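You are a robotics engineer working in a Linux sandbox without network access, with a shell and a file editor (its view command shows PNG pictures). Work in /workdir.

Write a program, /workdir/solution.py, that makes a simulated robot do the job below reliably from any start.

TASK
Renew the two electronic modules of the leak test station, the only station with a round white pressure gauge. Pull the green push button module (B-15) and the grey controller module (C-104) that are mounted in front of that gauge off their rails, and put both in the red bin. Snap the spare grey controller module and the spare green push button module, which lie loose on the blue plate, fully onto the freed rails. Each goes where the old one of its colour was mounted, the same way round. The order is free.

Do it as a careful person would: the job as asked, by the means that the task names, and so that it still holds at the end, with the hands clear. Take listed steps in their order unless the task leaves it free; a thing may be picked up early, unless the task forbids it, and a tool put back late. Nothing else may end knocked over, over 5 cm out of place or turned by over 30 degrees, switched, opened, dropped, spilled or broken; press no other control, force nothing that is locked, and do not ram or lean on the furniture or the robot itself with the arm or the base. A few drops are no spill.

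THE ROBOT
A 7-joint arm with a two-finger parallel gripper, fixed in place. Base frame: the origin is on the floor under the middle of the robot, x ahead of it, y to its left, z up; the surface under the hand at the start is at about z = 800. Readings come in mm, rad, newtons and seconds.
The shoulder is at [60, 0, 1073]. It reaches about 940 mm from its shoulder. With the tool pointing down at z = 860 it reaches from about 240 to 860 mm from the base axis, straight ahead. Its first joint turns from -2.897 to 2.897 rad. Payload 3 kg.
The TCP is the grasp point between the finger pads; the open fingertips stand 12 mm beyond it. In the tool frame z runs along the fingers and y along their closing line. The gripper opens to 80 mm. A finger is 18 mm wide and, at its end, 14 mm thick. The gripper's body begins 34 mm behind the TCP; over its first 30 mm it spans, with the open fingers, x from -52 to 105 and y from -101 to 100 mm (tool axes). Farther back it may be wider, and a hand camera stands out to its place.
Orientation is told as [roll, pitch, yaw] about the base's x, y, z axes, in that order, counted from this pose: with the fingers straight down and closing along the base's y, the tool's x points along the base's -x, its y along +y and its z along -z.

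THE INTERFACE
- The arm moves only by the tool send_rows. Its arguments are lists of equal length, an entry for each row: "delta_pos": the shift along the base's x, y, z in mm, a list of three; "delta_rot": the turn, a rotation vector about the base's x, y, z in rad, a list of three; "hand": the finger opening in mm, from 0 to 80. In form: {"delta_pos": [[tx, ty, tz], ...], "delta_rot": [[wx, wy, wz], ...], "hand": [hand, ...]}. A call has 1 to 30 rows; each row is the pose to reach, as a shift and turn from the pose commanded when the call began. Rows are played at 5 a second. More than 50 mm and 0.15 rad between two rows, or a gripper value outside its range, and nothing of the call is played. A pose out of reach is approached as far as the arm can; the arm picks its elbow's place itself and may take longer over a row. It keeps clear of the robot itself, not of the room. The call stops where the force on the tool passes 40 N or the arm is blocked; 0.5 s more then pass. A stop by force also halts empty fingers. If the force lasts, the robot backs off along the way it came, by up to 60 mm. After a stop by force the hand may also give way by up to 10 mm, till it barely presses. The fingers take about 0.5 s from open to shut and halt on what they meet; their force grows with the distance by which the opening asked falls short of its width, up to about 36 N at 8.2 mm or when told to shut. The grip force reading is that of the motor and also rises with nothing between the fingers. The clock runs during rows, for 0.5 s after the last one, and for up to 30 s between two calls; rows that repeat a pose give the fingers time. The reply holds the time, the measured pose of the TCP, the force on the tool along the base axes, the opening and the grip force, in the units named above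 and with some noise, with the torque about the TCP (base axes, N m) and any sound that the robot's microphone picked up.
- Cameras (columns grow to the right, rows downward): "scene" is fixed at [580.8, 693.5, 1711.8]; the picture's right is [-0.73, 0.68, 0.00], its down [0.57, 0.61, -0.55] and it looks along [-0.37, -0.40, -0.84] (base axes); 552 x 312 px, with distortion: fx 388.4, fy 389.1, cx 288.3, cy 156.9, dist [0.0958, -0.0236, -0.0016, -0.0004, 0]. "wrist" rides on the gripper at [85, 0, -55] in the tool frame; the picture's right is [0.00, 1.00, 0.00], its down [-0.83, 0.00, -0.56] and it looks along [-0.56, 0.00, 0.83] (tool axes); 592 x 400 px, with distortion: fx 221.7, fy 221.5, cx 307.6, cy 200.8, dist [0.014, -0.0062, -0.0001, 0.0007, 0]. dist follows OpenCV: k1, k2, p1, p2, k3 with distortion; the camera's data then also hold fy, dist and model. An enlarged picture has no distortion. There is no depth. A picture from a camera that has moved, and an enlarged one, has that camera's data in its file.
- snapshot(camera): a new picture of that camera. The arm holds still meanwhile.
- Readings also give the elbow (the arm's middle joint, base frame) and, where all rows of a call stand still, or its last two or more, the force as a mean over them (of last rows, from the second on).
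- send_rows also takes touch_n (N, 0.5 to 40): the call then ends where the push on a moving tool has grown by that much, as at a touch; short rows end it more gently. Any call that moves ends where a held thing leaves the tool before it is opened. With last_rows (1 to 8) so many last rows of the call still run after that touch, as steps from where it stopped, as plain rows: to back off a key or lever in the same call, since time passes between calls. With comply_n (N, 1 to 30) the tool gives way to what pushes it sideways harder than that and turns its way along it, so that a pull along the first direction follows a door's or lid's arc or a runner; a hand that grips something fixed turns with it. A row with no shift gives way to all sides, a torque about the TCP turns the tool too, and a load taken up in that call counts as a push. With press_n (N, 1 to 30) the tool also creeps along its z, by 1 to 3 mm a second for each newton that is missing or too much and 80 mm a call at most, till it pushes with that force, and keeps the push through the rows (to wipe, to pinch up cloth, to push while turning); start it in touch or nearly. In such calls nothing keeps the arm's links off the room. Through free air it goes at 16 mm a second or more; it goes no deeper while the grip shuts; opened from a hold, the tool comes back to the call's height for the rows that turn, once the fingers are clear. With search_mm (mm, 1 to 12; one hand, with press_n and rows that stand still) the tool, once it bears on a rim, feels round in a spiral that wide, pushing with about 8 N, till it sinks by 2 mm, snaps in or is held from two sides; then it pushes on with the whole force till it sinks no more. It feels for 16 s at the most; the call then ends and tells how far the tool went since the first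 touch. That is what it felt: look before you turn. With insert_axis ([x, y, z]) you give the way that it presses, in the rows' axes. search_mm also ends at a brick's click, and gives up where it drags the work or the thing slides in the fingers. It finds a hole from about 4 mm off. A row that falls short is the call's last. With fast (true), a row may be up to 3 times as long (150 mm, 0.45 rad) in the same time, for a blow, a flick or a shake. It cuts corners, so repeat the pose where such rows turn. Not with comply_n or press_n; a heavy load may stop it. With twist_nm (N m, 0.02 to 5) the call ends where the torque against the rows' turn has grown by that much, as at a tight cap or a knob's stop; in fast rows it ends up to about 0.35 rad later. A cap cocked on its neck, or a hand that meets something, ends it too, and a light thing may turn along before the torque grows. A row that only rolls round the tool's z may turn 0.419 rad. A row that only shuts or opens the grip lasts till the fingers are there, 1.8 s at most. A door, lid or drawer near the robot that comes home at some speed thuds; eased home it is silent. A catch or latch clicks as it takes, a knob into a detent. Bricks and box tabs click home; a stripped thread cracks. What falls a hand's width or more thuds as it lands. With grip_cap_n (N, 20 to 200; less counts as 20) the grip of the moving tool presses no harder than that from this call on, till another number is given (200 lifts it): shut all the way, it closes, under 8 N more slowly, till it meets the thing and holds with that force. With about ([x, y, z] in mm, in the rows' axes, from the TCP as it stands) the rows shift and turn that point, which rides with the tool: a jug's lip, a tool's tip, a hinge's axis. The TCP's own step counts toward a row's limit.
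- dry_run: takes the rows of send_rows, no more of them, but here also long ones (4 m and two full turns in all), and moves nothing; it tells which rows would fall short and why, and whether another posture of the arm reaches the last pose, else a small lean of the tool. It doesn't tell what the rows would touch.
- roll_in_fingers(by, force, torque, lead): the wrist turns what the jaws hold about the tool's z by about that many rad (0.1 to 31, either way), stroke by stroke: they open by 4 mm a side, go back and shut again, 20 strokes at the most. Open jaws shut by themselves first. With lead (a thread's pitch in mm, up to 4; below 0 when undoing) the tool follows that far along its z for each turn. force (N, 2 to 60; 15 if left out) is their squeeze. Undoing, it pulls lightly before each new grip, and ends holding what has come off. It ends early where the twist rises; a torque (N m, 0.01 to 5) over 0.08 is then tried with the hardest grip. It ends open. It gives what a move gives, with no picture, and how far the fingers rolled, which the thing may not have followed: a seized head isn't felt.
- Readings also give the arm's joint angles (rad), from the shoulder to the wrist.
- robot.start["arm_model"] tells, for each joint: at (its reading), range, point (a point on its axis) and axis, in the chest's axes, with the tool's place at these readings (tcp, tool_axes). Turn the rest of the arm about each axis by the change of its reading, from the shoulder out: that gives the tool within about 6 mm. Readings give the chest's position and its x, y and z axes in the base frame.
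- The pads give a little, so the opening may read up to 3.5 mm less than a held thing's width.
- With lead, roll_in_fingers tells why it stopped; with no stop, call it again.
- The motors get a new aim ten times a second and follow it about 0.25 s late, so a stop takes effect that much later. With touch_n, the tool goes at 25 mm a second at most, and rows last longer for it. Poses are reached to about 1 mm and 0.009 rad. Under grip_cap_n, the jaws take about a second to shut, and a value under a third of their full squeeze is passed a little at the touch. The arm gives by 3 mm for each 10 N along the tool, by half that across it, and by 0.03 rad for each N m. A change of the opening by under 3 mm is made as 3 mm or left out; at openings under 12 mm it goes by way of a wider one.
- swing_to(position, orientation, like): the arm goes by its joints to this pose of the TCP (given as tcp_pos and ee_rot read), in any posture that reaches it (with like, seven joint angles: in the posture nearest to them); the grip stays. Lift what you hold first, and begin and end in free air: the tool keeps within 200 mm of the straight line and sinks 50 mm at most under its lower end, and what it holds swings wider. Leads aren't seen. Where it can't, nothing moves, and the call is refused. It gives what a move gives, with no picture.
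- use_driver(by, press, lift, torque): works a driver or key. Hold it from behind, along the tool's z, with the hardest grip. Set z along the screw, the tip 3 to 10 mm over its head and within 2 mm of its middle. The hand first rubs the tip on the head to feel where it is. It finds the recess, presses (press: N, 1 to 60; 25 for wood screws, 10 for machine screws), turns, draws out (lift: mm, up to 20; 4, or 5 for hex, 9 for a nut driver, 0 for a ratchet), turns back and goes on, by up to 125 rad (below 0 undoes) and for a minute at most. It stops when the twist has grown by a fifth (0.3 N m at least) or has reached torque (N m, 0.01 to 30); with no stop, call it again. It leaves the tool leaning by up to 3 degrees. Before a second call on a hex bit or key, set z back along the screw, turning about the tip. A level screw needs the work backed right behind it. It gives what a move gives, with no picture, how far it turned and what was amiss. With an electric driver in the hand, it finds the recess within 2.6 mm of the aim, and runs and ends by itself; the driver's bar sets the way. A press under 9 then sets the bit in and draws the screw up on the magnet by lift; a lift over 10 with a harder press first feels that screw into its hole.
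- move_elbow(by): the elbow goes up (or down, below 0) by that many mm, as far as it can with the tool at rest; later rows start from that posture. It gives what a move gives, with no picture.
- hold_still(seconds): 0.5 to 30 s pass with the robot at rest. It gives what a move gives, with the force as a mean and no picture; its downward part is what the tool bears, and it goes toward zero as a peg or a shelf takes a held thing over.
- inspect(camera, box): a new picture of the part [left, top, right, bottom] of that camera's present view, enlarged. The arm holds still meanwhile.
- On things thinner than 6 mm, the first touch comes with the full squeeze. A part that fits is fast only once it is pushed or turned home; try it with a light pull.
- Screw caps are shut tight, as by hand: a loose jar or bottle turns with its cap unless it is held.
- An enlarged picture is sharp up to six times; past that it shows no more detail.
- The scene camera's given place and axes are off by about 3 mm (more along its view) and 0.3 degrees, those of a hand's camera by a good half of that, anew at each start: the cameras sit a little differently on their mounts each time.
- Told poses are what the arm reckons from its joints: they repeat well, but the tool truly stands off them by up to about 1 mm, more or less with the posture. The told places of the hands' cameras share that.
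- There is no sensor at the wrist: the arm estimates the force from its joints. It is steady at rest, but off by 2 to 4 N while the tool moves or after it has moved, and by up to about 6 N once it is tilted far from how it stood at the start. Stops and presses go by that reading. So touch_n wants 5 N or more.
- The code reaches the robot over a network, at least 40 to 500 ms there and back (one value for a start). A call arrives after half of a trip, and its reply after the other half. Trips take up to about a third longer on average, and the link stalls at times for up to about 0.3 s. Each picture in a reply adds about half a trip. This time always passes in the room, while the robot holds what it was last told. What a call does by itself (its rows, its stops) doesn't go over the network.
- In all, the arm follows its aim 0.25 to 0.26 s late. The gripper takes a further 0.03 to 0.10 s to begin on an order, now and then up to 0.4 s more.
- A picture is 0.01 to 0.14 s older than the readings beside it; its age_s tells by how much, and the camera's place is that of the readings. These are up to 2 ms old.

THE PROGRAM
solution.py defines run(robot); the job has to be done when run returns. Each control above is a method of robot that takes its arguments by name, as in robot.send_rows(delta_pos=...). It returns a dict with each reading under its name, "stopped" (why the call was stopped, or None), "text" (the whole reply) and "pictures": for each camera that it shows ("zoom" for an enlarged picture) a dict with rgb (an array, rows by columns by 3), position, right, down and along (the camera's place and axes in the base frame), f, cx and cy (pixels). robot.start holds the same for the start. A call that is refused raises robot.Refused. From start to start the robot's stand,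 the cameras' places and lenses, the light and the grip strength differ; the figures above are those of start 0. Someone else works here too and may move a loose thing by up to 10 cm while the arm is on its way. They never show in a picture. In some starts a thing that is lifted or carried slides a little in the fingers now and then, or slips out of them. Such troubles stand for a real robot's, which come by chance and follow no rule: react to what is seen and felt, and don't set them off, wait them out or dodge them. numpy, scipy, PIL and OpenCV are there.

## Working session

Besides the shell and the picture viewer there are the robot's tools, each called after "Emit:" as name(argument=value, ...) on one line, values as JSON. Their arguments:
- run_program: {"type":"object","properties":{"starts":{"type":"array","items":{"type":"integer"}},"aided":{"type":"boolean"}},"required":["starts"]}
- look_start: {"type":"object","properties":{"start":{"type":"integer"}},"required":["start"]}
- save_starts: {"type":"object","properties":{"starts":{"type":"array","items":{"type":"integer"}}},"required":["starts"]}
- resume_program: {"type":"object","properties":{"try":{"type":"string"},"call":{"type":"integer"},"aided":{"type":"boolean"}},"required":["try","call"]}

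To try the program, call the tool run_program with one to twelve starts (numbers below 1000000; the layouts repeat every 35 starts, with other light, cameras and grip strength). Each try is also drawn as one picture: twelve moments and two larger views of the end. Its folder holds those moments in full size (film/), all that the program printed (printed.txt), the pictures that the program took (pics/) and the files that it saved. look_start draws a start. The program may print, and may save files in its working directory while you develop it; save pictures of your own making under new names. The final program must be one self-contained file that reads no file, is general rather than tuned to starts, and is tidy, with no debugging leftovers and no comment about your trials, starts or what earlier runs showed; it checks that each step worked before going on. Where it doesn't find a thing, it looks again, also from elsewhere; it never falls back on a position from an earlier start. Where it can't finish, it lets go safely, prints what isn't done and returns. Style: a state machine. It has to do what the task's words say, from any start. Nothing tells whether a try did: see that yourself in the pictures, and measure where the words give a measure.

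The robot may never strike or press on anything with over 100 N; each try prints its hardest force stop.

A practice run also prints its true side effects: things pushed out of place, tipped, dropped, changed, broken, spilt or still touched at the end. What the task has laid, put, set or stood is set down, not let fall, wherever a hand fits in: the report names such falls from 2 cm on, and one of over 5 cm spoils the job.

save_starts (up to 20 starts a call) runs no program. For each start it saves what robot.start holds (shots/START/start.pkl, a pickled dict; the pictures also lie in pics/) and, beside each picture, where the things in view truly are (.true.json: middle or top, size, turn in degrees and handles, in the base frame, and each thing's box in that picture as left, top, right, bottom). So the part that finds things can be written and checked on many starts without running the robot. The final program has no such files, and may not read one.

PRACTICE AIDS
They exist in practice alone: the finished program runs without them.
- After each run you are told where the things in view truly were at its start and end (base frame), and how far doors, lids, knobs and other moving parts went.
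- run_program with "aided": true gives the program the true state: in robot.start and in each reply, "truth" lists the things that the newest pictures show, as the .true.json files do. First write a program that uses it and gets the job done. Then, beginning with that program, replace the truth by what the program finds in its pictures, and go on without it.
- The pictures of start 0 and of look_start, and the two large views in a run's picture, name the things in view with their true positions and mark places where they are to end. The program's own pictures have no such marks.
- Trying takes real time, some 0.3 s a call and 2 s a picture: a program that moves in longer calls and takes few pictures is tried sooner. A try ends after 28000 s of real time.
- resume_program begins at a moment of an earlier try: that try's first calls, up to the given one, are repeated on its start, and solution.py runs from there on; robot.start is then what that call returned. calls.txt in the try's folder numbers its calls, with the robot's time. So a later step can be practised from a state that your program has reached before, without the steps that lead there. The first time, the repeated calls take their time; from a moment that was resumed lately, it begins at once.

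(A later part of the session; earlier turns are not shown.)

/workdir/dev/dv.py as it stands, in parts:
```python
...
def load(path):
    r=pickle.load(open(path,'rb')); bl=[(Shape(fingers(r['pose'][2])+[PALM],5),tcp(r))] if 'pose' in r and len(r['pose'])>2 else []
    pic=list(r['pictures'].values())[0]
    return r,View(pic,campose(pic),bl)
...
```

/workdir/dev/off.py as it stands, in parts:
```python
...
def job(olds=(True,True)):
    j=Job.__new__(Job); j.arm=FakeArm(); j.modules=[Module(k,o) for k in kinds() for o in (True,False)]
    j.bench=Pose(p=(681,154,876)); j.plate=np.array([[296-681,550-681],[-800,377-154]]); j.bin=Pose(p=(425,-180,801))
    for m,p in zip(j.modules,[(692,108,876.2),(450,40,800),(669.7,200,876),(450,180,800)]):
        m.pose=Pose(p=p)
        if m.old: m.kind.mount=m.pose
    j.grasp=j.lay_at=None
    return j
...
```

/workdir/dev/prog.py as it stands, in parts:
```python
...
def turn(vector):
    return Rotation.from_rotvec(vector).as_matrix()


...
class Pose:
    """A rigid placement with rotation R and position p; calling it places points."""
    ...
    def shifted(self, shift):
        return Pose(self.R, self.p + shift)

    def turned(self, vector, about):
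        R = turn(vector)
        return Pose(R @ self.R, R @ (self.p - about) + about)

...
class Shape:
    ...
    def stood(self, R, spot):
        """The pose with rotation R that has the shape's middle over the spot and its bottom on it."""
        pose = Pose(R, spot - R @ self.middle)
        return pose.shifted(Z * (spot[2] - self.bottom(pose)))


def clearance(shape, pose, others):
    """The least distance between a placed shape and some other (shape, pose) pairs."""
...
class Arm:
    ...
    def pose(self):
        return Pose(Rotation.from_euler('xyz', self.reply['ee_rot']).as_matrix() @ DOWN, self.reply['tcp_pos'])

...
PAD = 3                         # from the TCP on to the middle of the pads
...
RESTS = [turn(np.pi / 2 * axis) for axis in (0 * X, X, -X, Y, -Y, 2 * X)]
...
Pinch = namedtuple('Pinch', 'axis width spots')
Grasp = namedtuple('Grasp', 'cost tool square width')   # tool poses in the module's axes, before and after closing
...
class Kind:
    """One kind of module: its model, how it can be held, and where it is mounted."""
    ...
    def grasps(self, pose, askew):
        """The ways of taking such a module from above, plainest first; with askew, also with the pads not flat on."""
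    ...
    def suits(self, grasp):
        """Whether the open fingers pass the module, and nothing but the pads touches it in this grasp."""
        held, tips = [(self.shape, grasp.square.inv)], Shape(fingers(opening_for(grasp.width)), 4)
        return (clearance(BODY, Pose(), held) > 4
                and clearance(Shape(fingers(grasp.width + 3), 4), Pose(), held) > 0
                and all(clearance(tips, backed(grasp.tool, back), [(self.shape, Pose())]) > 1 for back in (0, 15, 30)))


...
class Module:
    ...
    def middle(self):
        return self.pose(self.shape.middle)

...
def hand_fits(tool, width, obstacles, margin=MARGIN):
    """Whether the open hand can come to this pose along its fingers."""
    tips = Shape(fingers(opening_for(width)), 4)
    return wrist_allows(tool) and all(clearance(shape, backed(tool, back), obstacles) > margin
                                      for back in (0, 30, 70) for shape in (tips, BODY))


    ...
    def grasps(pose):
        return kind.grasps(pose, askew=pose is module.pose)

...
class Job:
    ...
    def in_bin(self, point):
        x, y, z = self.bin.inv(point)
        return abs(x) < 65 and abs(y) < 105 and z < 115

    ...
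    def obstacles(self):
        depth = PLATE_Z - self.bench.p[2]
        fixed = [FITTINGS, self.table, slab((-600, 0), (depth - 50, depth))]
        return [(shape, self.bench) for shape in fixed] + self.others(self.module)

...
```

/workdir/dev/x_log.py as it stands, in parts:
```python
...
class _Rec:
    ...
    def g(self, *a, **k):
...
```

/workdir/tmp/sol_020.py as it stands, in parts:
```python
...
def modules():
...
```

Emit:
run_program(starts=[27,28,29], aided=true)

```text
start 27: the program ran to its end; ended at 778 s after 326 calls; force stops 0; side effects: none; picture: runs/035_start27/film.png
truly, at the start (base frame, mm): leak test button rail middle [695.0, 108.0, 878.0], turned -90.0 degrees; push button module middle [692.0, 108.0, 901.0], turned -90.0 degrees; reject bin middle [425.0, -180.0, 862.0], turned 180.0 degrees; leak test controller rail middle [673.0, 200.0, 878.0], turned -90.0 degrees; controller module middle [667.0, 200.0, 917.0], turned -90.0 degrees; gauging run switch middle [706.0, -121.0, 963.0], turned to 70.0 degrees (shut 0.0, open 70.0); gauging stop button middle [706.0, -194.0, 920.0], slid to -0.0 (shut 0.0, open 3.0); gauging start button middle [706.0, -171.0, 920.0], slid to -0.0 (shut 0.0, open 3.0); light sensor stand middle [741.0, -298.0, 1021.0], turned -90.0 degrees; push button module middle [714.0, -194.0, 901.0], turned -90.0 degrees; gauging data plug middle [668.0, -58.0, 917.0], turned -90.0 degrees; controller module middle [707.0, -106.0, 917.0], turned -90.0 degrees; gauging data cable middle [596.0, -45.0, 855.0]; metal sensor stand middle [712.0, -483.0, 1032.0], turned -90.0 degrees; spare stop button middle [441.0, 40.0, 843.0], slid to -0.0 (shut 0.0, open 3.0); push button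 module middle [450.0, 40.0, 825.0], turned -90.0 degrees
truly, at the end (base frame, mm): leak test button rail middle [695.0, 108.0, 878.0], turned -90.0 degrees; push button module middle [417.0, -114.0, 840.0], turned -180.0 degrees; reject bin middle [425.0, -180.0, 862.0], turned 180.0 degrees; leak test controller rail middle [673.0, 200.0, 878.0], turned -90.0 degrees; controller module middle [426.0, -201.0, 837.0], turned -89.0 degrees; spare run switch middle [666.0, 185.0, 963.0], turned to 0.0 degrees (shut 0.0, open 70.0); leak test stop button middle [417.0, -95.0, 832.0], slid to -0.0 (shut 0.0, open 3.0); leak test start button middle [440.0, -95.0, 832.0], slid to -0.0 (shut 0.0, open 3.0); spare stop button middle [683.0, 108.0, 919.0], slid to -0.0 (shut 0.0, open 3.0); gauging data plug middle [668.0, -58.0, 917.0], turned -90.0 degrees; spare start button middle [683.0, 131.0, 919.0], slid to -0.0 (shut 0.0, open 3.0); gauging data cable middle [596.0, -45.0, 855.0]; leak test data plug middle [628.0, 248.0, 917.0], turned -90.0 degrees
truly, parts that move: gauging run switch turns from 0 (shut) to 70 (open) degrees: 70 at the start, 70 to 70 on the way, 70 at the end; gauging stop button slides from 0 (shut) to 3 (open) mm: -0 at the start, -0 to -0 on the way, -0 at the end; gauging start button slides from 0 (shut) to 3 (open) mm: -0 at the start, -0 to -0 on the way, -0 at the end; spare stop button slides from 0 (shut) to 3 (open) mm: -0 at the start, -0 to -0 on the way, -0 at the end; leak test run switch turns from 0 (shut) to 70 (open) degrees: 70 at the start, 70 to 70 on the way, 70 at the end; leak test start button slides from 0 (shut) to 3 (open) mm: -0 at the start, -0 to -0 on the way, -0 at the end; leak test stop button slides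 from 0 (shut) to 3 (open) mm: -0 at the start, -0 to -0 on the way, -0 at the end; pressure knob turns from 0 (shut) to 270 (open) degrees: 225 at the start, 225 to 225 on the way, 225 at the end
The old push button module slipped out of the fingers.
The old push button module slipped out of the fingers.
The spare push button module slipped out of the fingers.
The old controller module slipped out of the fingers.
The spare controller module slipped out of the fingers.
The spare controller module slipped out of the fingers.
Both modules are renewed.

start 28: the program ran to its end; ended at 612 s after 170 calls; force stops 0; side effects: controller1 was dropped, not set down; controller module was let fall 11 cm into its place; picture: runs/035_start28/film.png
truly, at the start (base frame, mm): push button module middle [377.0, 601.0, 901.0], turned -45.0 degrees; reject bin middle [392.0, 209.0, 862.0], turned -135.0 degrees; controller module middle [295.0, 649.0, 917.0], turned -45.0 degrees; spare run switch middle [163.0, 467.0, 887.0], turned to 0.0 degrees (shut 0.0, open 70.0); controller module middle [153.0, 479.0, 841.0], turned -45.0 degrees; leak test data plug middle [233.0, 655.0, 917.0], turned -45.0 degrees; leak test run switch middle [304.0, 637.0, 963.0], turned to 70.0 degrees (shut 0.0, open 70.0); leak test data cable middle [215.0, 617.0, 847.0]; spare start button middle [232.0, 392.0, 843.0], slid to -0.0 (shut 0.0, open 3.0); spare stop button middle [248.0, 375.0, 843.0], slid to -0.0 (shut 0.0, open 3.0); leak test start button middle [355.0, 611.0, 920.0], slid to -0.0 (shut 0.0, open 3.0); leak test stop button middle [371.0, 595.0, 920.0], slid to -0.0 (shut 0.0, open 3.0); push button module middle [254.0, 381.0, 825.0], turned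 -45.0 degrees
truly, at the end (base frame, mm): leak test button rail middle [380.0, 603.0, 878.0], turned -45.0 degrees; push button module middle [347.0, 239.0, 840.0], turned -135.0 degrees; reject bin middle [394.0, 206.0, 862.0], turned -135.0 degrees; leak test controller rail middle [299.0, 653.0, 878.0], turned -45.0 degrees; controller module middle [317.0, 433.0, 887.0], turned -8.0 degrees; leak test run switch middle [328.0, 434.0, 934.0], turned to 70.0 degrees (shut 0.0, open 70.0); spare run switch middle [163.0, 467.0, 887.0], turned to 0.0 degrees (shut 0.0, open 70.0); controller module middle [153.0, 479.0, 841.0], turned -45.0 degrees; spare start button middle [283.0, 464.0, 843.0], slid to -0.0 (shut 0.0, open 3.0); leak test stop button middle [361.0, 226.0, 849.0], slid to -0.0 (shut 0.0, open 3.0); leak test start button middle [377.0, 242.0, 849.0], slid to -0.0 (shut 0.0, open 3.0); push button module middle [304.0, 450.0, 825.0], turned -55.0 degrees; gauging data plug middle [478.0, 467.0, 917.0], turned -45.0 degrees; leak test data plug middle [233.0, 655.0, 917.0], turned -45.0 degrees; gauging data cable middle [418.0, 425.0, 855.0]
truly, parts that move: spare run switch turns from 0 (shut) to 70 (open) degrees: 0 at the start, 0 to 0 on the way, 0 at the end; leak test run switch turns from 0 (shut) to 70 (open) degrees: 70 at the start, 70 to 70 on the way, 70 at the end; spare start button slides from 0 (shut) to 3 (open) mm: -0 at the start, -0 to -0 on the way, -0 at the end; spare stop button slides from 0 (shut) to 3 (open) mm: -0 at the start, -0 to -0 on the way, -0 at the end; leak test start button slides from 0 (shut) to 3 (open) mm: -0 at the start, -0 to -0 on the way, -0 at the end; leak test stop button slides from 0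 (shut) to 3 (open) mm: -0 at the start, -0 to -0 on the way, -0 at the end; pressure knob turns from 0 (shut) to 270 (open) degrees: 225 at the start, 225 to 225 on the way, 225 at the end; gauging run switch turns from 0 (shut) to 70 (open) degrees: 70 at the start, 70 to 70 on the way, 70 at the end
The old push button module slipped out of the fingers.
The spare push button module slipped out of the fingers.
The old controller module slipped out of the fingers.
Giving up: the spare push button module was not found again.
Not done: the spare push button module is not on its rail.
Not done: the old controller module is not in the bin.
Not done: the spare controller module is not on its rail.

start 29: the program ran to its end; ended at 756 s after 301 calls; force stops 0; side effects: buttons1 was dropped, not set down; push button module was let fall 11 cm into its place; picture: runs/035_start29/film.png
truly, at the start (base frame, mm): push button module middle [377.0, 601.0, 901.0], turned -45.0 degrees; reject bin middle [392.0, 209.0, 862.0], turned -135.0 degrees; controller module middle [294.0, 649.0, 917.0], turned -45.0 degrees; spare run switch middle [163.0, 467.0, 887.0], turned to 0.0 degrees (shut 0.0, open 70.0); controller module middle [153.0, 479.0, 841.0], turned -45.0 degrees; spare start button middle [232.0, 392.0, 843.0], slid to -0.0 (shut 0.0, open 3.0); spare stop button middle [248.0, 376.0, 843.0], slid to -0.0 (shut 0.0, open 3.0); leak test data plug middle [233.0, 655.0, 917.0], turned -45.0 degrees; push button module middle [254.0, 382.0, 825.0], turned -45.0 degrees
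truly, at the end (base frame, mm): push button module middle [346.0, 431.0, 836.0], turned -57.0 degrees; reject bin middle [393.0, 209.0, 862.0], turned -135.0 degrees; leak test controller rail middle [298.0, 653.0, 878.0], turned -45.0 degrees; controller module middle [353.0, 238.0, 839.0], turned -164.0 degrees; spare run switch middle [304.0, 638.0, 963.0], turned to 0.0 degrees (shut 0.0, open 70.0); leak test run switch middle [321.0, 205.0, 854.0], turned to 70.0 degrees (shut 0.0, open 70.0); leak test stop button middle [331.0, 421.0, 828.0], slid to -0.0 (shut 0.0, open 3.0); leak test start button middle [318.0, 440.0, 828.0], slid to -0.0 (shut 0.0, open 3.0); spare stop button middle [370.0, 595.0, 920.0], slid to -0.0 (shut 0.0, open 3.0); gauging data plug middle [478.0, 467.0, 917.0], turned -45.0 degrees; spare start button middle [354.0, 611.0, 920.0], slid to -0.0 (shut 0.0, open 3.0); gauging data cable middle [418.0, 425.0, 855.0]; leak test data plug middle [233.0, 655.0, 917.0], turned -45.0 degrees
truly, parts that move: spare run switch turns from 0 (shut) to 70 (open) degrees: 0 at the start, 0 to 0 on the way, 0 at the end; spare start button slides from 0 (shut) to 3 (open) mm: -0 at the start, -0 to -0 on the way, -0 at the end; spare stop button slides from 0 (shut) to 3 (open) mm: -0 at the start, -0 to -0 on the way, -0 at the end; leak test run switch turns from 0 (shut) to 70 (open) degrees: 70 at the start, 70 to 70 on the way, 70 at the end; leak test start button slides from 0 (shut) to 3 (open) mm: -0 at the start, -0 to -0 on the way, -0 at the end; leak test stop button slides from 0 (shut) to 3 (open) mm: -0 at the start, -0 to -0 on the way, -0 at the end; pressure knob turns from 0 (shut) to 270 (open) degrees: 225 at the start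, 225 to 225 on the way, 225 at the end; gauging run switch turns from 0 (shut) to 70 (open) degrees: 70 at the start, 70 to 70 on the way, 70 at the end
The old push button module slipped out of the fingers.
The spare push button module slipped out of the fingers.
The old controller module slipped out of the fingers.
The spare controller module slipped out of the fingers.
The spare controller module slipped out of the fingers.
Giving up: the old push button module lies where the hand cannot take it.
Not done: the old push button module is not in the bin.
```

```bash
cd /workdir/dev && for s in 27 28 29; do echo "=== $s"; grep 'DROP\|examine\|plan_grasp\|!!\|left the' ../runs/035_start$s/trace.txt | cut -c1-170; done
```

```text
=== 27
  #20 plan_grasp po mounting 0s
  DROP po [574.4  40.7 986.8]
  !! Dropped()
  #50 examine [493.  103.3 845.1] -> [497.8 104.3 835. ] up[10  0  0] x[ 0  0 10] 20s
  #51 plan_grasp po w44 c1.41 tool [493.6 124.1 861.9] up[  0   0 -10] x[ 3 -9  0] 1s
    #72 178.1 [ 436.7 -117.4  949.5] F [-0.8 -1.5  1.7] w 32.0 {'touch_n': 7} stopped in row 14: the held thing left the tool; t [] 
  !! Dropped()
  #86 examine [ 443.7 -114.3  835.2] -> [ 418.4 -116.3  839. ] up[10  0  0] x[ 0  0 10] 21s
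  #89 plan_grasp ps mounting lay [437.3  49.7 824.7] up[ 0  0 10] x[10  0  0] 0s
  #113 plan_grasp ps mounting 0s
  DROP ps [437.1  39.3 981.9]
  !! Dropped()
  #139 examine [445.2  37.4 824.7] -> [446.5  39.5 823.7] up[ 0  0 10] x[10 -1  0] 22s
  #140 plan_grasp ps mounting 0s
  #170 plan_grasp co mounting 0s
  DROP co [ 596.9  154.7 1021.4]
  !! Dropped()
  #199 examine [492.1 166.3 835.7] -> [495.4 168.7 830.5] up[10  0 -1] x[-1 -1 10] 13s
  #200 plan_grasp co w70 c0.03 tool [494.2 168.1 852.3] up[  0   0 -10] x[-8 -6  0] 0s
  #230 plan_grasp cs mounting 0s
  DROP cs [ 445.1  192.9 1019.6]
  !! Dropped()
  #254 examine [412.9 192.8 843.4] -> [415.4 192.5 841.4] up[ 0  0 10] x[ 7 -7  0] 13s
  #255 plan_grasp cs mounting 0s
    #271 659.6 [ 439.5  169.9 1018.4] F [-1.1 -2.7  1.3] w 52.9 {} stopped in row 8: the held thing left the tool; th ['heard: thud'] 
  !! Dropped()
  #283 examine [447.6 167.8 851.7] -> [453.4 169.2 840.8] up[ 0  0 10] x[10  0  0] 13s
  #284 plan_grasp cs mounting 0s
=== 28
  #17 plan_grasp po mounting 0s
  DROP po [515.2 -16.8 991.1]
  !! Dropped()
  #47 examine [513.3 -25.3 835.9] -> [512.9 -26.7 835. ] up[-10   0   0] x[  0   0 -10] 22s
  #48 plan_grasp po w33 c1.16 tool [505.5 -23.8 864.5] up[  0   0 -10] x[-4 -9  0] 0s
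  #65 examine [517.  -26.1 827.3] -> [513.  -26.9 834.3] up[-10   0   0] x[  0   0 -10] 22s
  #66 plan_grasp po w33 c1.79 tool [506.1 -22.9 863.8] up[ 3 -1 -9] x[-4 -9  3] 1s
  #98 plan_grasp ps mounting 0s
  DROP ps [550.9  62.  982.4]
  !! Dropped()
  #123 examine [534.6  51.1 824.2] -> [536.1  51.9 822.6] up[ 0  0 10] x[10 -2  0] 23s
  #123 plan_grasp ps False 6s
  #123 plan_grasp co mounting 0s
  DROP co [ 527.    16.8 1022. ]
  !! Dropped()
  #156 examine [533.2  54.7 824.2] -> None 52s
  #162 examine [565.8 146.4 875. ] -> None 51s
  !! Stuck('the spare push button module was not found again')
=== 29
  #19 plan_grasp po mounting 0s
  DROP po [588.3  55.2 985.8]
  !! Dropped()
  #48 examine [550.7   9.2 836.5] -> [551.1  10.1 834.7] up[10  0  0] x[ 0  0 10] 22s
  #48 plan_grasp po False 3s
  #51 plan_grasp ps mounting lay [398.7  42.8 824.9] up[ 0  0 10] x[10  0  0] 0s
  #75 plan_grasp po False 3s
  #76 plan_grasp ps mounting 0s
  DROP ps [397.9  32.8 912.9]
  !! Dropped()
  #103 examine [398.   40.5 824.9] -> [399.   40.4 822.7] up[ 0  0 10] x[10  0  0] 22s
  #103 plan_grasp po False 4s
  #104 plan_grasp ps mounting 0s
  #136 plan_grasp po False 4s
  #136 plan_grasp co mounting 0s
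  DROP co [ 451.6  -78.9 1020.4]
  !! Dropped()
  #164 examine [369.3 133.6 844.2] -> [373.5 137.7 832.8] up[  0 -10   0] x[-5  9  0] 13s
  #164 plan_grasp po False 3s
  #165 plan_grasp co w64 c0.06 tool [370.7 139.  854.9] up[  0   0 -10] x[-9 -5  0] 0s
  #190 plan_grasp po False 4s
  #191 plan_grasp cs mounting 0s
  DROP cs [ 561.2  190.9 1020.1]
  !! Dropped()
  #216 examine [534.3 184.8 852.3] -> [542.4 187.9 841.9] up[ 0  0 10] x[10 -1  0] 14s
  #216 plan_grasp po False 3s
  #219 plan_grasp cs w70 c0.06 tool [545.3 187.5 864.6] up[  0   0 -10] x[-10   1   0] lay [438.7 162.8 843.6] up[ 0  0 10] x[10  0  0] 1s
    #231 590.4 [217.2 551.8 953.3] F [ 1.2  0.5 -0.8] w 58.8 {} stopped in row 4: the held thing left the tool; th [] 
  !! Dropped()
  #243 examine [533.  186.6 852.3] -> [541.5 190.6 842.7] up[ 0  0 10] x[10 -1  0] 14s
  #243 plan_grasp po False 4s
  #246 plan_grasp cs w70 c0.06 tool [544.4 190.  865.4] up[  0   0 -10] x[-10   1   0] lay [438.7 162.8 843.6] up[ 0  0 10] x[10  0  0] 1s
  #268 plan_grasp po False 3s
  #269 plan_grasp cs mounting 0s
  #297 plan_grasp po False 3s
  #297 plan_grasp po False 4s
  !! Stuck('the old push button module lies where the hand cannot take it')
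```

View /workdir/runs/035_start28/film.png

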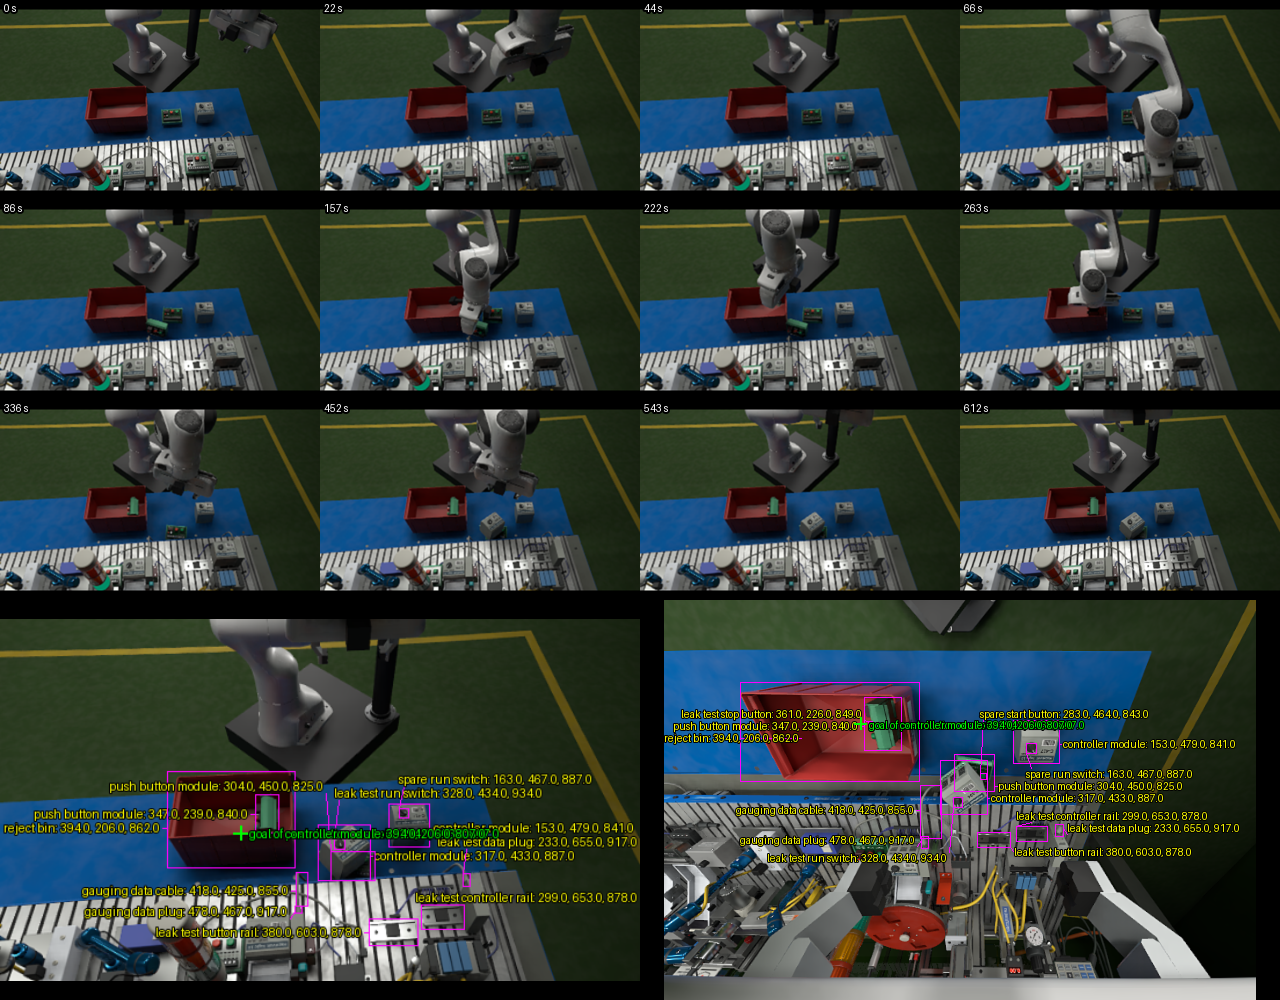

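```bash
cd /workdir/dev && cat > t35.py <<'EOF'
from off import *
import pickle
rng = np.random.default_rng(int(sys.argv[1])); t0 = time.time(); hard = []
while time.time() - t0 < 520:
    j = job(); k = rng.choice([0, 0, 1]); m = j.modules[k]; j.module = m; m.loose = True
    for i, o in enumerate(j.modules):
        if i < k: o.done = True; o.pose = o.kind.mount if not o.old else Pose(p=(425, -140, 805))
    for _ in range(1000):
        R = turn(Z * rng.normal(-.3 * m.old, .3)) @ RESTS[rng.choice(6, p=[.4, .04, .04, .16, .16, .2])]
        m.pose = m.shape.stood(R, np.array([rng.uniform(495, 555), rng.uniform(-50, 100), 800.]))
        if clearance(m.shape, m.pose.shifted(Z * 3), j.obstacles()) > 0 and not j.in_bin(m.middle): break
    obs = j.obstacles(); out = []
    gs = m.kind.grasps(m.pose, True)
    sq = m.kind.grasps(m.pose, False)
    def var(rs, ys): return [Grasp(g.cost, g.square.turned(r * g.square.R[:, 0] + y * g.square.R[:, 2], g.square(PAD * Z)), g.square, g.width) for g in sq for r in rs for y in ys]
    for margin, G in ((4, gs), (0, gs), (0, var([0], (-.2, .2))), (0, var([-.12, .12], (-.15, .15)))):
        ok = any(hand_fits(m.pose @ g.tool, g.width, obs, margin) and m.kind.suits(g) for g in G)
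        out.append(ok)
        if ok: break
    if len(out) > 2: hard.append((k, m.pose.R, m.pose.p, len(out) if ok else 9))
    print(m.name[:12], m.middle.round(0), R[2].round(0), R[:, 1].round(1), len(out) if ok else 'STUCK', flush=True)
pickle.dump(hard, open('/tmp/hard%s.pkl' % sys.argv[1], 'wb'))
EOF
(timeout 570 python3 t35.py 1 > /tmp/o1 & timeout 570 python3 t35.py 2 > /tmp/o2; wait); cat /tmp/o1 /tmp/o2 | awk '{print $1, $2, $NF}' | sort | uniq -c; grep -h STUCK /tmp/o1 /tmp/o2 | head -40
```

```text
    124 old push 1
     17 old push 2
      4 old push 3
     34 old push STUCK
     73 spare push 1
     10 spare push 2
      8 spare push STUCK
old push but [527.  -1. 836.] [1. 0. 0.] [0.2 1.  0. ] STUCK
old push but [545.  -8. 836.] [1. 0. 0.] [0.2 1.  0. ] STUCK
spare push b [537. -31. 836.] [1. 0. 0.] [-0.  1.  0.] STUCK
spare push b [553.  -7. 836.] [-1.  0.  0.] [-0.1  1.   0. ] STUCK
old push but [534.  34. 825.] [ 0.  0. -1.] [ 0. -1.  0.] STUCK
spare push b [536.  13. 836.] [1. 0. 0.] [-0.  1.  0.] STUCK
old push but [530.  25. 825.] [ 0.  0. -1.] [-0.2 -1.   0. ] STUCK
old push but [543.  -0. 825.] [ 0.  0. -1.] [-0. -1.  0.] STUCK
old push but [523. -10. 825.] [ 0.  0. -1.] [-0. -1.  0.] STUCK
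old push but [534. -49. 836.] [1. 0. 0.] [0.3 1.  0. ] STUCK
old push but [531.  36. 825.] [ 0.  0. -1.] [-0. -1.  0.] STUCK
old push but [532.  17. 825.] [ 0.  0. -1.] [ 0.3 -1.   0. ] STUCK
old push but [531.   9. 825.] [ 0.  0. -1.] [-0.3 -0.9  0. ] STUCK
old push but [531. -19. 836.] [1. 0. 0.] [0.3 0.9 0. ] STUCK
old push but [535. -27. 825.] [ 0.  0. -1.] [ 0.1 -1.   0. ] STUCK
old push but [533.  23. 825.] [ 0.  0. -1.] [-0.2 -1.   0. ] STUCK
old push but [534.  28. 825.] [ 0.  0. -1.] [-0.1 -1.   0. ] STUCK
old push but [538. -40. 836.] [1. 0. 0.] [0.4 0.9 0. ] STUCK
spare push b [555. -12. 836.] [-1.  0.  0.] [0.1 1.  0. ] STUCK
old push but [536.   2. 836.] [1. 0. 0.] [0. 1. 0.] STUCK
old push but [527.   9. 825.] [ 0.  0. -1.] [-0.2 -1.   0. ] STUCK
old push but [530.  -0. 825.] [ 0.  0. -1.] [-0.2 -1.   0. ] STUCK
old push but [535. -16. 825.] [ 0.  0. -1.] [-0.2 -1.   0. ] STUCK
old push but [533. -48. 836.] [1. 0. 0.] [0.2 1.  0. ] STUCK
spare push b [529. -20. 825.] [ 0.  0. -1.] [-0.2 -1.   0. ] STUCK
old push but [529. -49. 843.] [ 0. -1.  0.] [ 0.  0. -1.] STUCK
old push but [526. -15. 836.] [1. 0. 0.] [0.4 0.9 0. ] STUCK
old push but [543. -33. 843.] [ 0. -1.  0.] [ 0.  0. -1.] STUCK
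old push but [533. -27. 836.] [1. 0. 0.] [0.4 0.9 0. ] STUCK
old push but [533. -40. 825.] [ 0.  0. -1.] [ 0.1 -1.   0. ] STUCK
spare push b [530. -10. 825.] [ 0.  0. -1.] [ 0. -1.  0.] STUCK
old push but [554.  75. 836.] [-1.  0.  0.] [0. 1. 0.] STUCK
old push but [531. -36. 836.] [1. 0. 0.] [0.5 0.8 0. ] STUCK
spare push b [526. -33. 836.] [1. 0. 0.] [0.3 1.  0. ] STUCK
old push but [539.  -5. 836.] [1. 0. 0.] [0.1 1.  0. ] STUCK
old push but [535.  22. 836.] [1. 0. 0.] [-0.1  1.   0. ] STUCK
old push but [531.  24. 836.] [1. 0. 0.] [0.1 1.  0. ] STUCK
old push but [528.  17. 836.] [1. 0. 0.] [0.2 1.  0. ] STUCK
old push but [536.  -7. 836.] [1. 0. 0.] [0.4 0.9 0. ] STUCK
old push but [535.   8. 836.] [1. 0. 0.] [0.3 1.  0. ] STUCK
```

```bash
cd /workdir/dev && cat > t36.py <<'EOF'
from off import *
import pickle, prog
hard = pickle.load(open('/tmp/hard%s.pkl' % sys.argv[1], 'rb'))
opts = {
 'blk48': [Pinch(1, 71.5, [(24, 0, 48)])],
 'blk27': [Pinch(1, 71.5, [(28, 0, 46)])],
 'feet4': [Pinch(0, 46.5, [(0, y, -5) for y in (-36, -18, 18, 36)])],
 'rib': [Pinch(0, 4.8, [(x, y, -5) for x in (-20.8, 20.8) for y in (-20, 20)])],
 'ribend': [Pinch(1, 34.7, [(20.8, y, -5) for y in (-22.6, 22.6)])],
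 'blkthin': [Pinch(0, 11, [(24, y, 42) for y in (12, 28)])],
 'end': [Pinch(0, 72, [(0, y, 23) for y in (-39, 39)])],
 'z': [Pinch(2, 43.5, [(24, y, 21.7) for y in (-30, 0, 32)]), Pinch(2, 27.3, [(0, y, 19.3) for y in (-40, 40)])],
}
for k, R, p, stage in hard:
    j = job(); m = j.modules[k]; j.module = m; m.loose = True
    for i, o in enumerate(j.modules):
        if i < k: o.done = True; o.pose = o.kind.mount if not o.old else Pose(p=(425, -140, 805))
    m.pose = Pose(R, p); obs = j.obstacles(); good = []
    for name, pinches in opts.items():
        kind = Kind('', m.shape, (0, -10, 28), pinches)
        gs = [g for g in kind.grasps(m.pose, True) if g.square is not kind.hold]
        if any(hand_fits(m.pose @ g.tool, g.width, obs, 0) and kind.suits(g) for g in gs): good.append(name)
    print(m.middle.round(0), R[2].round(0), R[:, 1].round(1), stage, good, flush=True)
EOF
(timeout 570 python3 t36.py 1 > /tmp/o1 & timeout 570 python3 t36.py 2 > /tmp/o2; wait); cat /tmp/o1 /tmp/o2 | sort -k4,6
```

```text
[529. -20. 825.] [ 0.  0. -1.] [-0.2 -1.   0. ] 9 ['feet4', 'rib']
[530. -10. 825.] [ 0.  0. -1.] [ 0. -1.  0.] 9 ['feet4', 'rib']
[533. -40. 825.] [ 0.  0. -1.] [ 0.1 -1.   0. ] 9 ['feet4', 'rib']
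[535. -16. 825.] [ 0.  0. -1.] [-0.2 -1.   0. ] 9 ['rib']
[529. -49. 843.] [ 0. -1.  0.] [ 0.  0. -1.] 9 ['end', 'z']
[543. -33. 843.] [ 0. -1.  0.] [ 0.  0. -1.] 9 ['feet4', 'end']
[554.  75. 836.] [-1.  0.  0.] [0. 1. 0.] 9 []
[523. -28. 825.] [0. 0. 1.] [0.4 0.9 0. ] 3 []
[528. -40. 825.] [0. 0. 1.] [-0.3  0.9  0. ] 3 ['blk48']
[536.   4. 825.] [0. 0. 1.] [-0.2  1.   0. ] 3 ['blk48']
[526. -15. 836.] [1. 0. 0.] [0.4 0.9 0. ] 9 ['blk48', 'z']
[526. -33. 836.] [1. 0. 0.] [0.3 1.  0. ] 9 ['z']
[528.  17. 836.] [1. 0. 0.] [0.2 1.  0. ] 9 ['z']
[531.  24. 836.] [1. 0. 0.] [0.1 1.  0. ] 9 ['z']
[531. -36. 836.] [1. 0. 0.] [0.5 0.8 0. ] 9 ['z']
[533. -27. 836.] [1. 0. 0.] [0.4 0.9 0. ] 9 ['z']
[533. -48. 836.] [1. 0. 0.] [0.2 1.  0. ] 9 []
[535.   8. 836.] [1. 0. 0.] [0.3 1.  0. ] 9 ['z']
[535.  22. 836.] [1. 0. 0.] [-0.1  1.   0. ] 9 ['blk48', 'blk27']
[536.  -7. 836.] [1. 0. 0.] [0.4 0.9 0. ] 9 ['blk48', 'z']
[536. -26. 836.] [1. 0. 0.] [-0.  1.  0.] 9 ['blk48', 'blk27']
[539.  -5. 836.] [1. 0. 0.] [0.1 1.  0. ] 9 ['blk48']
[539. -37. 836.] [1. 0. 0.] [0. 1. 0.] 9 ['blk48', 'blk27']Traceback (most recent call last):
  File "/workdir/dev/t36.py", line 1, in <module>
    from off import *
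  File "/workdir/dev/off.py", line 2, in <module>
    from dv import *
  File "/workdir/dev/dv.py", line 6, in <module>
    np.set_printoptions(linewidth=200,suppress=True)
    ^^
NameError: name 'np' is not defined
```

```bash
cd /workdir/dev && python3 - <<'EOF'
s = open('t36.py').read()
a = s.index('opts = {'); b = s.index('for k, R, p')
s = s[:a] + '''opts = {
 'blk48': [Pinch(1, 71.5, [(24, 0, 48)])],
 'feet36': [Pinch(0, 46.5, [(0, y, -2) for y in (-36, 36)])],
 'feet18z4': [Pinch(0, 46.5, [(0, y, -4) for y in (-18, 18)])],
 'feet32z4': [Pinch(0, 46.5, [(0, y, -4) for y in (-32, 32)])],
 'end': [Pinch(0, 71, [(0, y, 23) for y in (-38, 38)])],
 'z-30': [Pinch(2, 43.5, [(24, -30, 21.7)])],
 'z32': [Pinch(2, 43.5, [(24, 32, 21.7)])],
}
''' + s[b:]
open('t36.py', 'w').write(s)
EOF
(timeout 570 python3 t36.py 1 > /tmp/o1 & sleep 5; timeout 560 python3 t36.py 2 > /tmp/o2; wait); cat /tmp/o1 /tmp/o2 | sort -k4,6
```

```text
[523. -10. 825.] [ 0.  0. -1.] [-0. -1.  0.] 9 ['feet18z4', 'feet32z4']
[527.   9. 825.] [ 0.  0. -1.] [-0.2 -1.   0. ] 9 ['feet32z4']
[529. -20. 825.] [ 0.  0. -1.] [-0.2 -1.   0. ] 9 ['feet32z4']
[530.  -0. 825.] [ 0.  0. -1.] [-0.2 -1.   0. ] 9 ['feet32z4']
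[530.  25. 825.] [ 0.  0. -1.] [-0.2 -1.   0. ] 9 []
[530. -10. 825.] [ 0.  0. -1.] [ 0. -1.  0.] 9 []
[531.   9. 825.] [ 0.  0. -1.] [-0.3 -0.9  0. ] 9 ['feet32z4']
[531.  36. 825.] [ 0.  0. -1.] [-0. -1.  0.] 9 []
[532.  17. 825.] [ 0.  0. -1.] [ 0.3 -1.   0. ] 9 ['feet18z4', 'feet32z4']
[533.  23. 825.] [ 0.  0. -1.] [-0.2 -1.   0. ] 9 ['feet36', 'feet32z4']
[533. -40. 825.] [ 0.  0. -1.] [ 0.1 -1.   0. ] 9 ['feet32z4']
[534.  28. 825.] [ 0.  0. -1.] [-0.1 -1.   0. ] 9 []
[534.  34. 825.] [ 0.  0. -1.] [ 0. -1.  0.] 9 []
[535. -16. 825.] [ 0.  0. -1.] [-0.2 -1.   0. ] 9 []
[535. -27. 825.] [ 0.  0. -1.] [ 0.1 -1.   0. ] 9 []
[543.  -0. 825.] [ 0.  0. -1.] [-0. -1.  0.] 9 []
[529. -49. 843.] [ 0. -1.  0.] [ 0.  0. -1.] 9 ['end', 'z-30']
[543. -33. 843.] [ 0. -1.  0.] [ 0.  0. -1.] 9 ['end']
[553.  -7. 836.] [-1.  0.  0.] [-0.1  1.   0. ] 9 []
[554.  75. 836.] [-1.  0.  0.] [0. 1. 0.] 9 []
[555. -12. 836.] [-1.  0.  0.] [0.1 1.  0. ] 9 []
[523. -28. 825.] [0. 0. 1.] [0.4 0.9 0. ] 3 []
[524. -20. 825.] [0. 0. 1.] [0.3 0.9 0. ] 3 []
[528. -40. 825.] [0. 0. 1.] [-0.3  0.9  0. ] 3 ['blk48']
[536.   4. 825.] [0. 0. 1.] [-0.2  1.   0. ] 3 ['blk48']
[526. -15. 836.] [1. 0. 0.] [0.4 0.9 0. ] 9 ['blk48', 'z-30']
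[526. -33. 836.] [1. 0. 0.] [0.3 1.  0. ] 9 []
[527.  -1. 836.] [1. 0. 0.] [0.2 1.  0. ] 9 ['z-30']
[528.  17. 836.] [1. 0. 0.] [0.2 1.  0. ] 9 ['z-30']
[531.  24. 836.] [1. 0. 0.] [0.1 1.  0. ] 9 ['z-30']
[531. -19. 836.] [1. 0. 0.] [0.3 0.9 0. ] 9 ['z-30']
[531. -36. 836.] [1. 0. 0.] [0.5 0.8 0. ] 9 ['z-30']
[533. -27. 836.] [1. 0. 0.] [0.4 0.9 0. ] 9 ['z-30']
[533. -48. 836.] [1. 0. 0.] [0.2 1.  0. ] 9 []
[534. -49. 836.] [1. 0. 0.] [0.3 1.  0. ] 9 []
[535.   8. 836.] [1. 0. 0.] [0.3 1.  0. ] 9 ['z-30']
[535.  22. 836.] [1. 0. 0.] [-0.1  1.   0. ] 9 ['blk48']
[536.   2. 836.] [1. 0. 0.] [0. 1. 0.] 9 ['blk48']
[536.  -7. 836.] [1. 0. 0.] [0.4 0.9 0. ] 9 ['blk48', 'z-30']
[536.  13. 836.] [1. 0. 0.] [-0.  1.  0.] 9 ['blk48']
[536. -26. 836.] [1. 0. 0.] [-0.  1.  0.] 9 ['blk48']
[537. -31. 836.] [1. 0. 0.] [-0.  1.  0.] 9 ['blk48']
[538. -40. 836.] [1. 0. 0.] [0.4 0.9 0. ] 9 []
[539.  -5. 836.] [1. 0. 0.] [0.1 1.  0. ] 9 ['blk48']
[539. -37. 836.] [1. 0. 0.] [0. 1. 0.] 9 ['blk48']
[545.  -8. 836.] [1. 0. 0.] [0.2 1.  0. ] 9 ['blk48']
```

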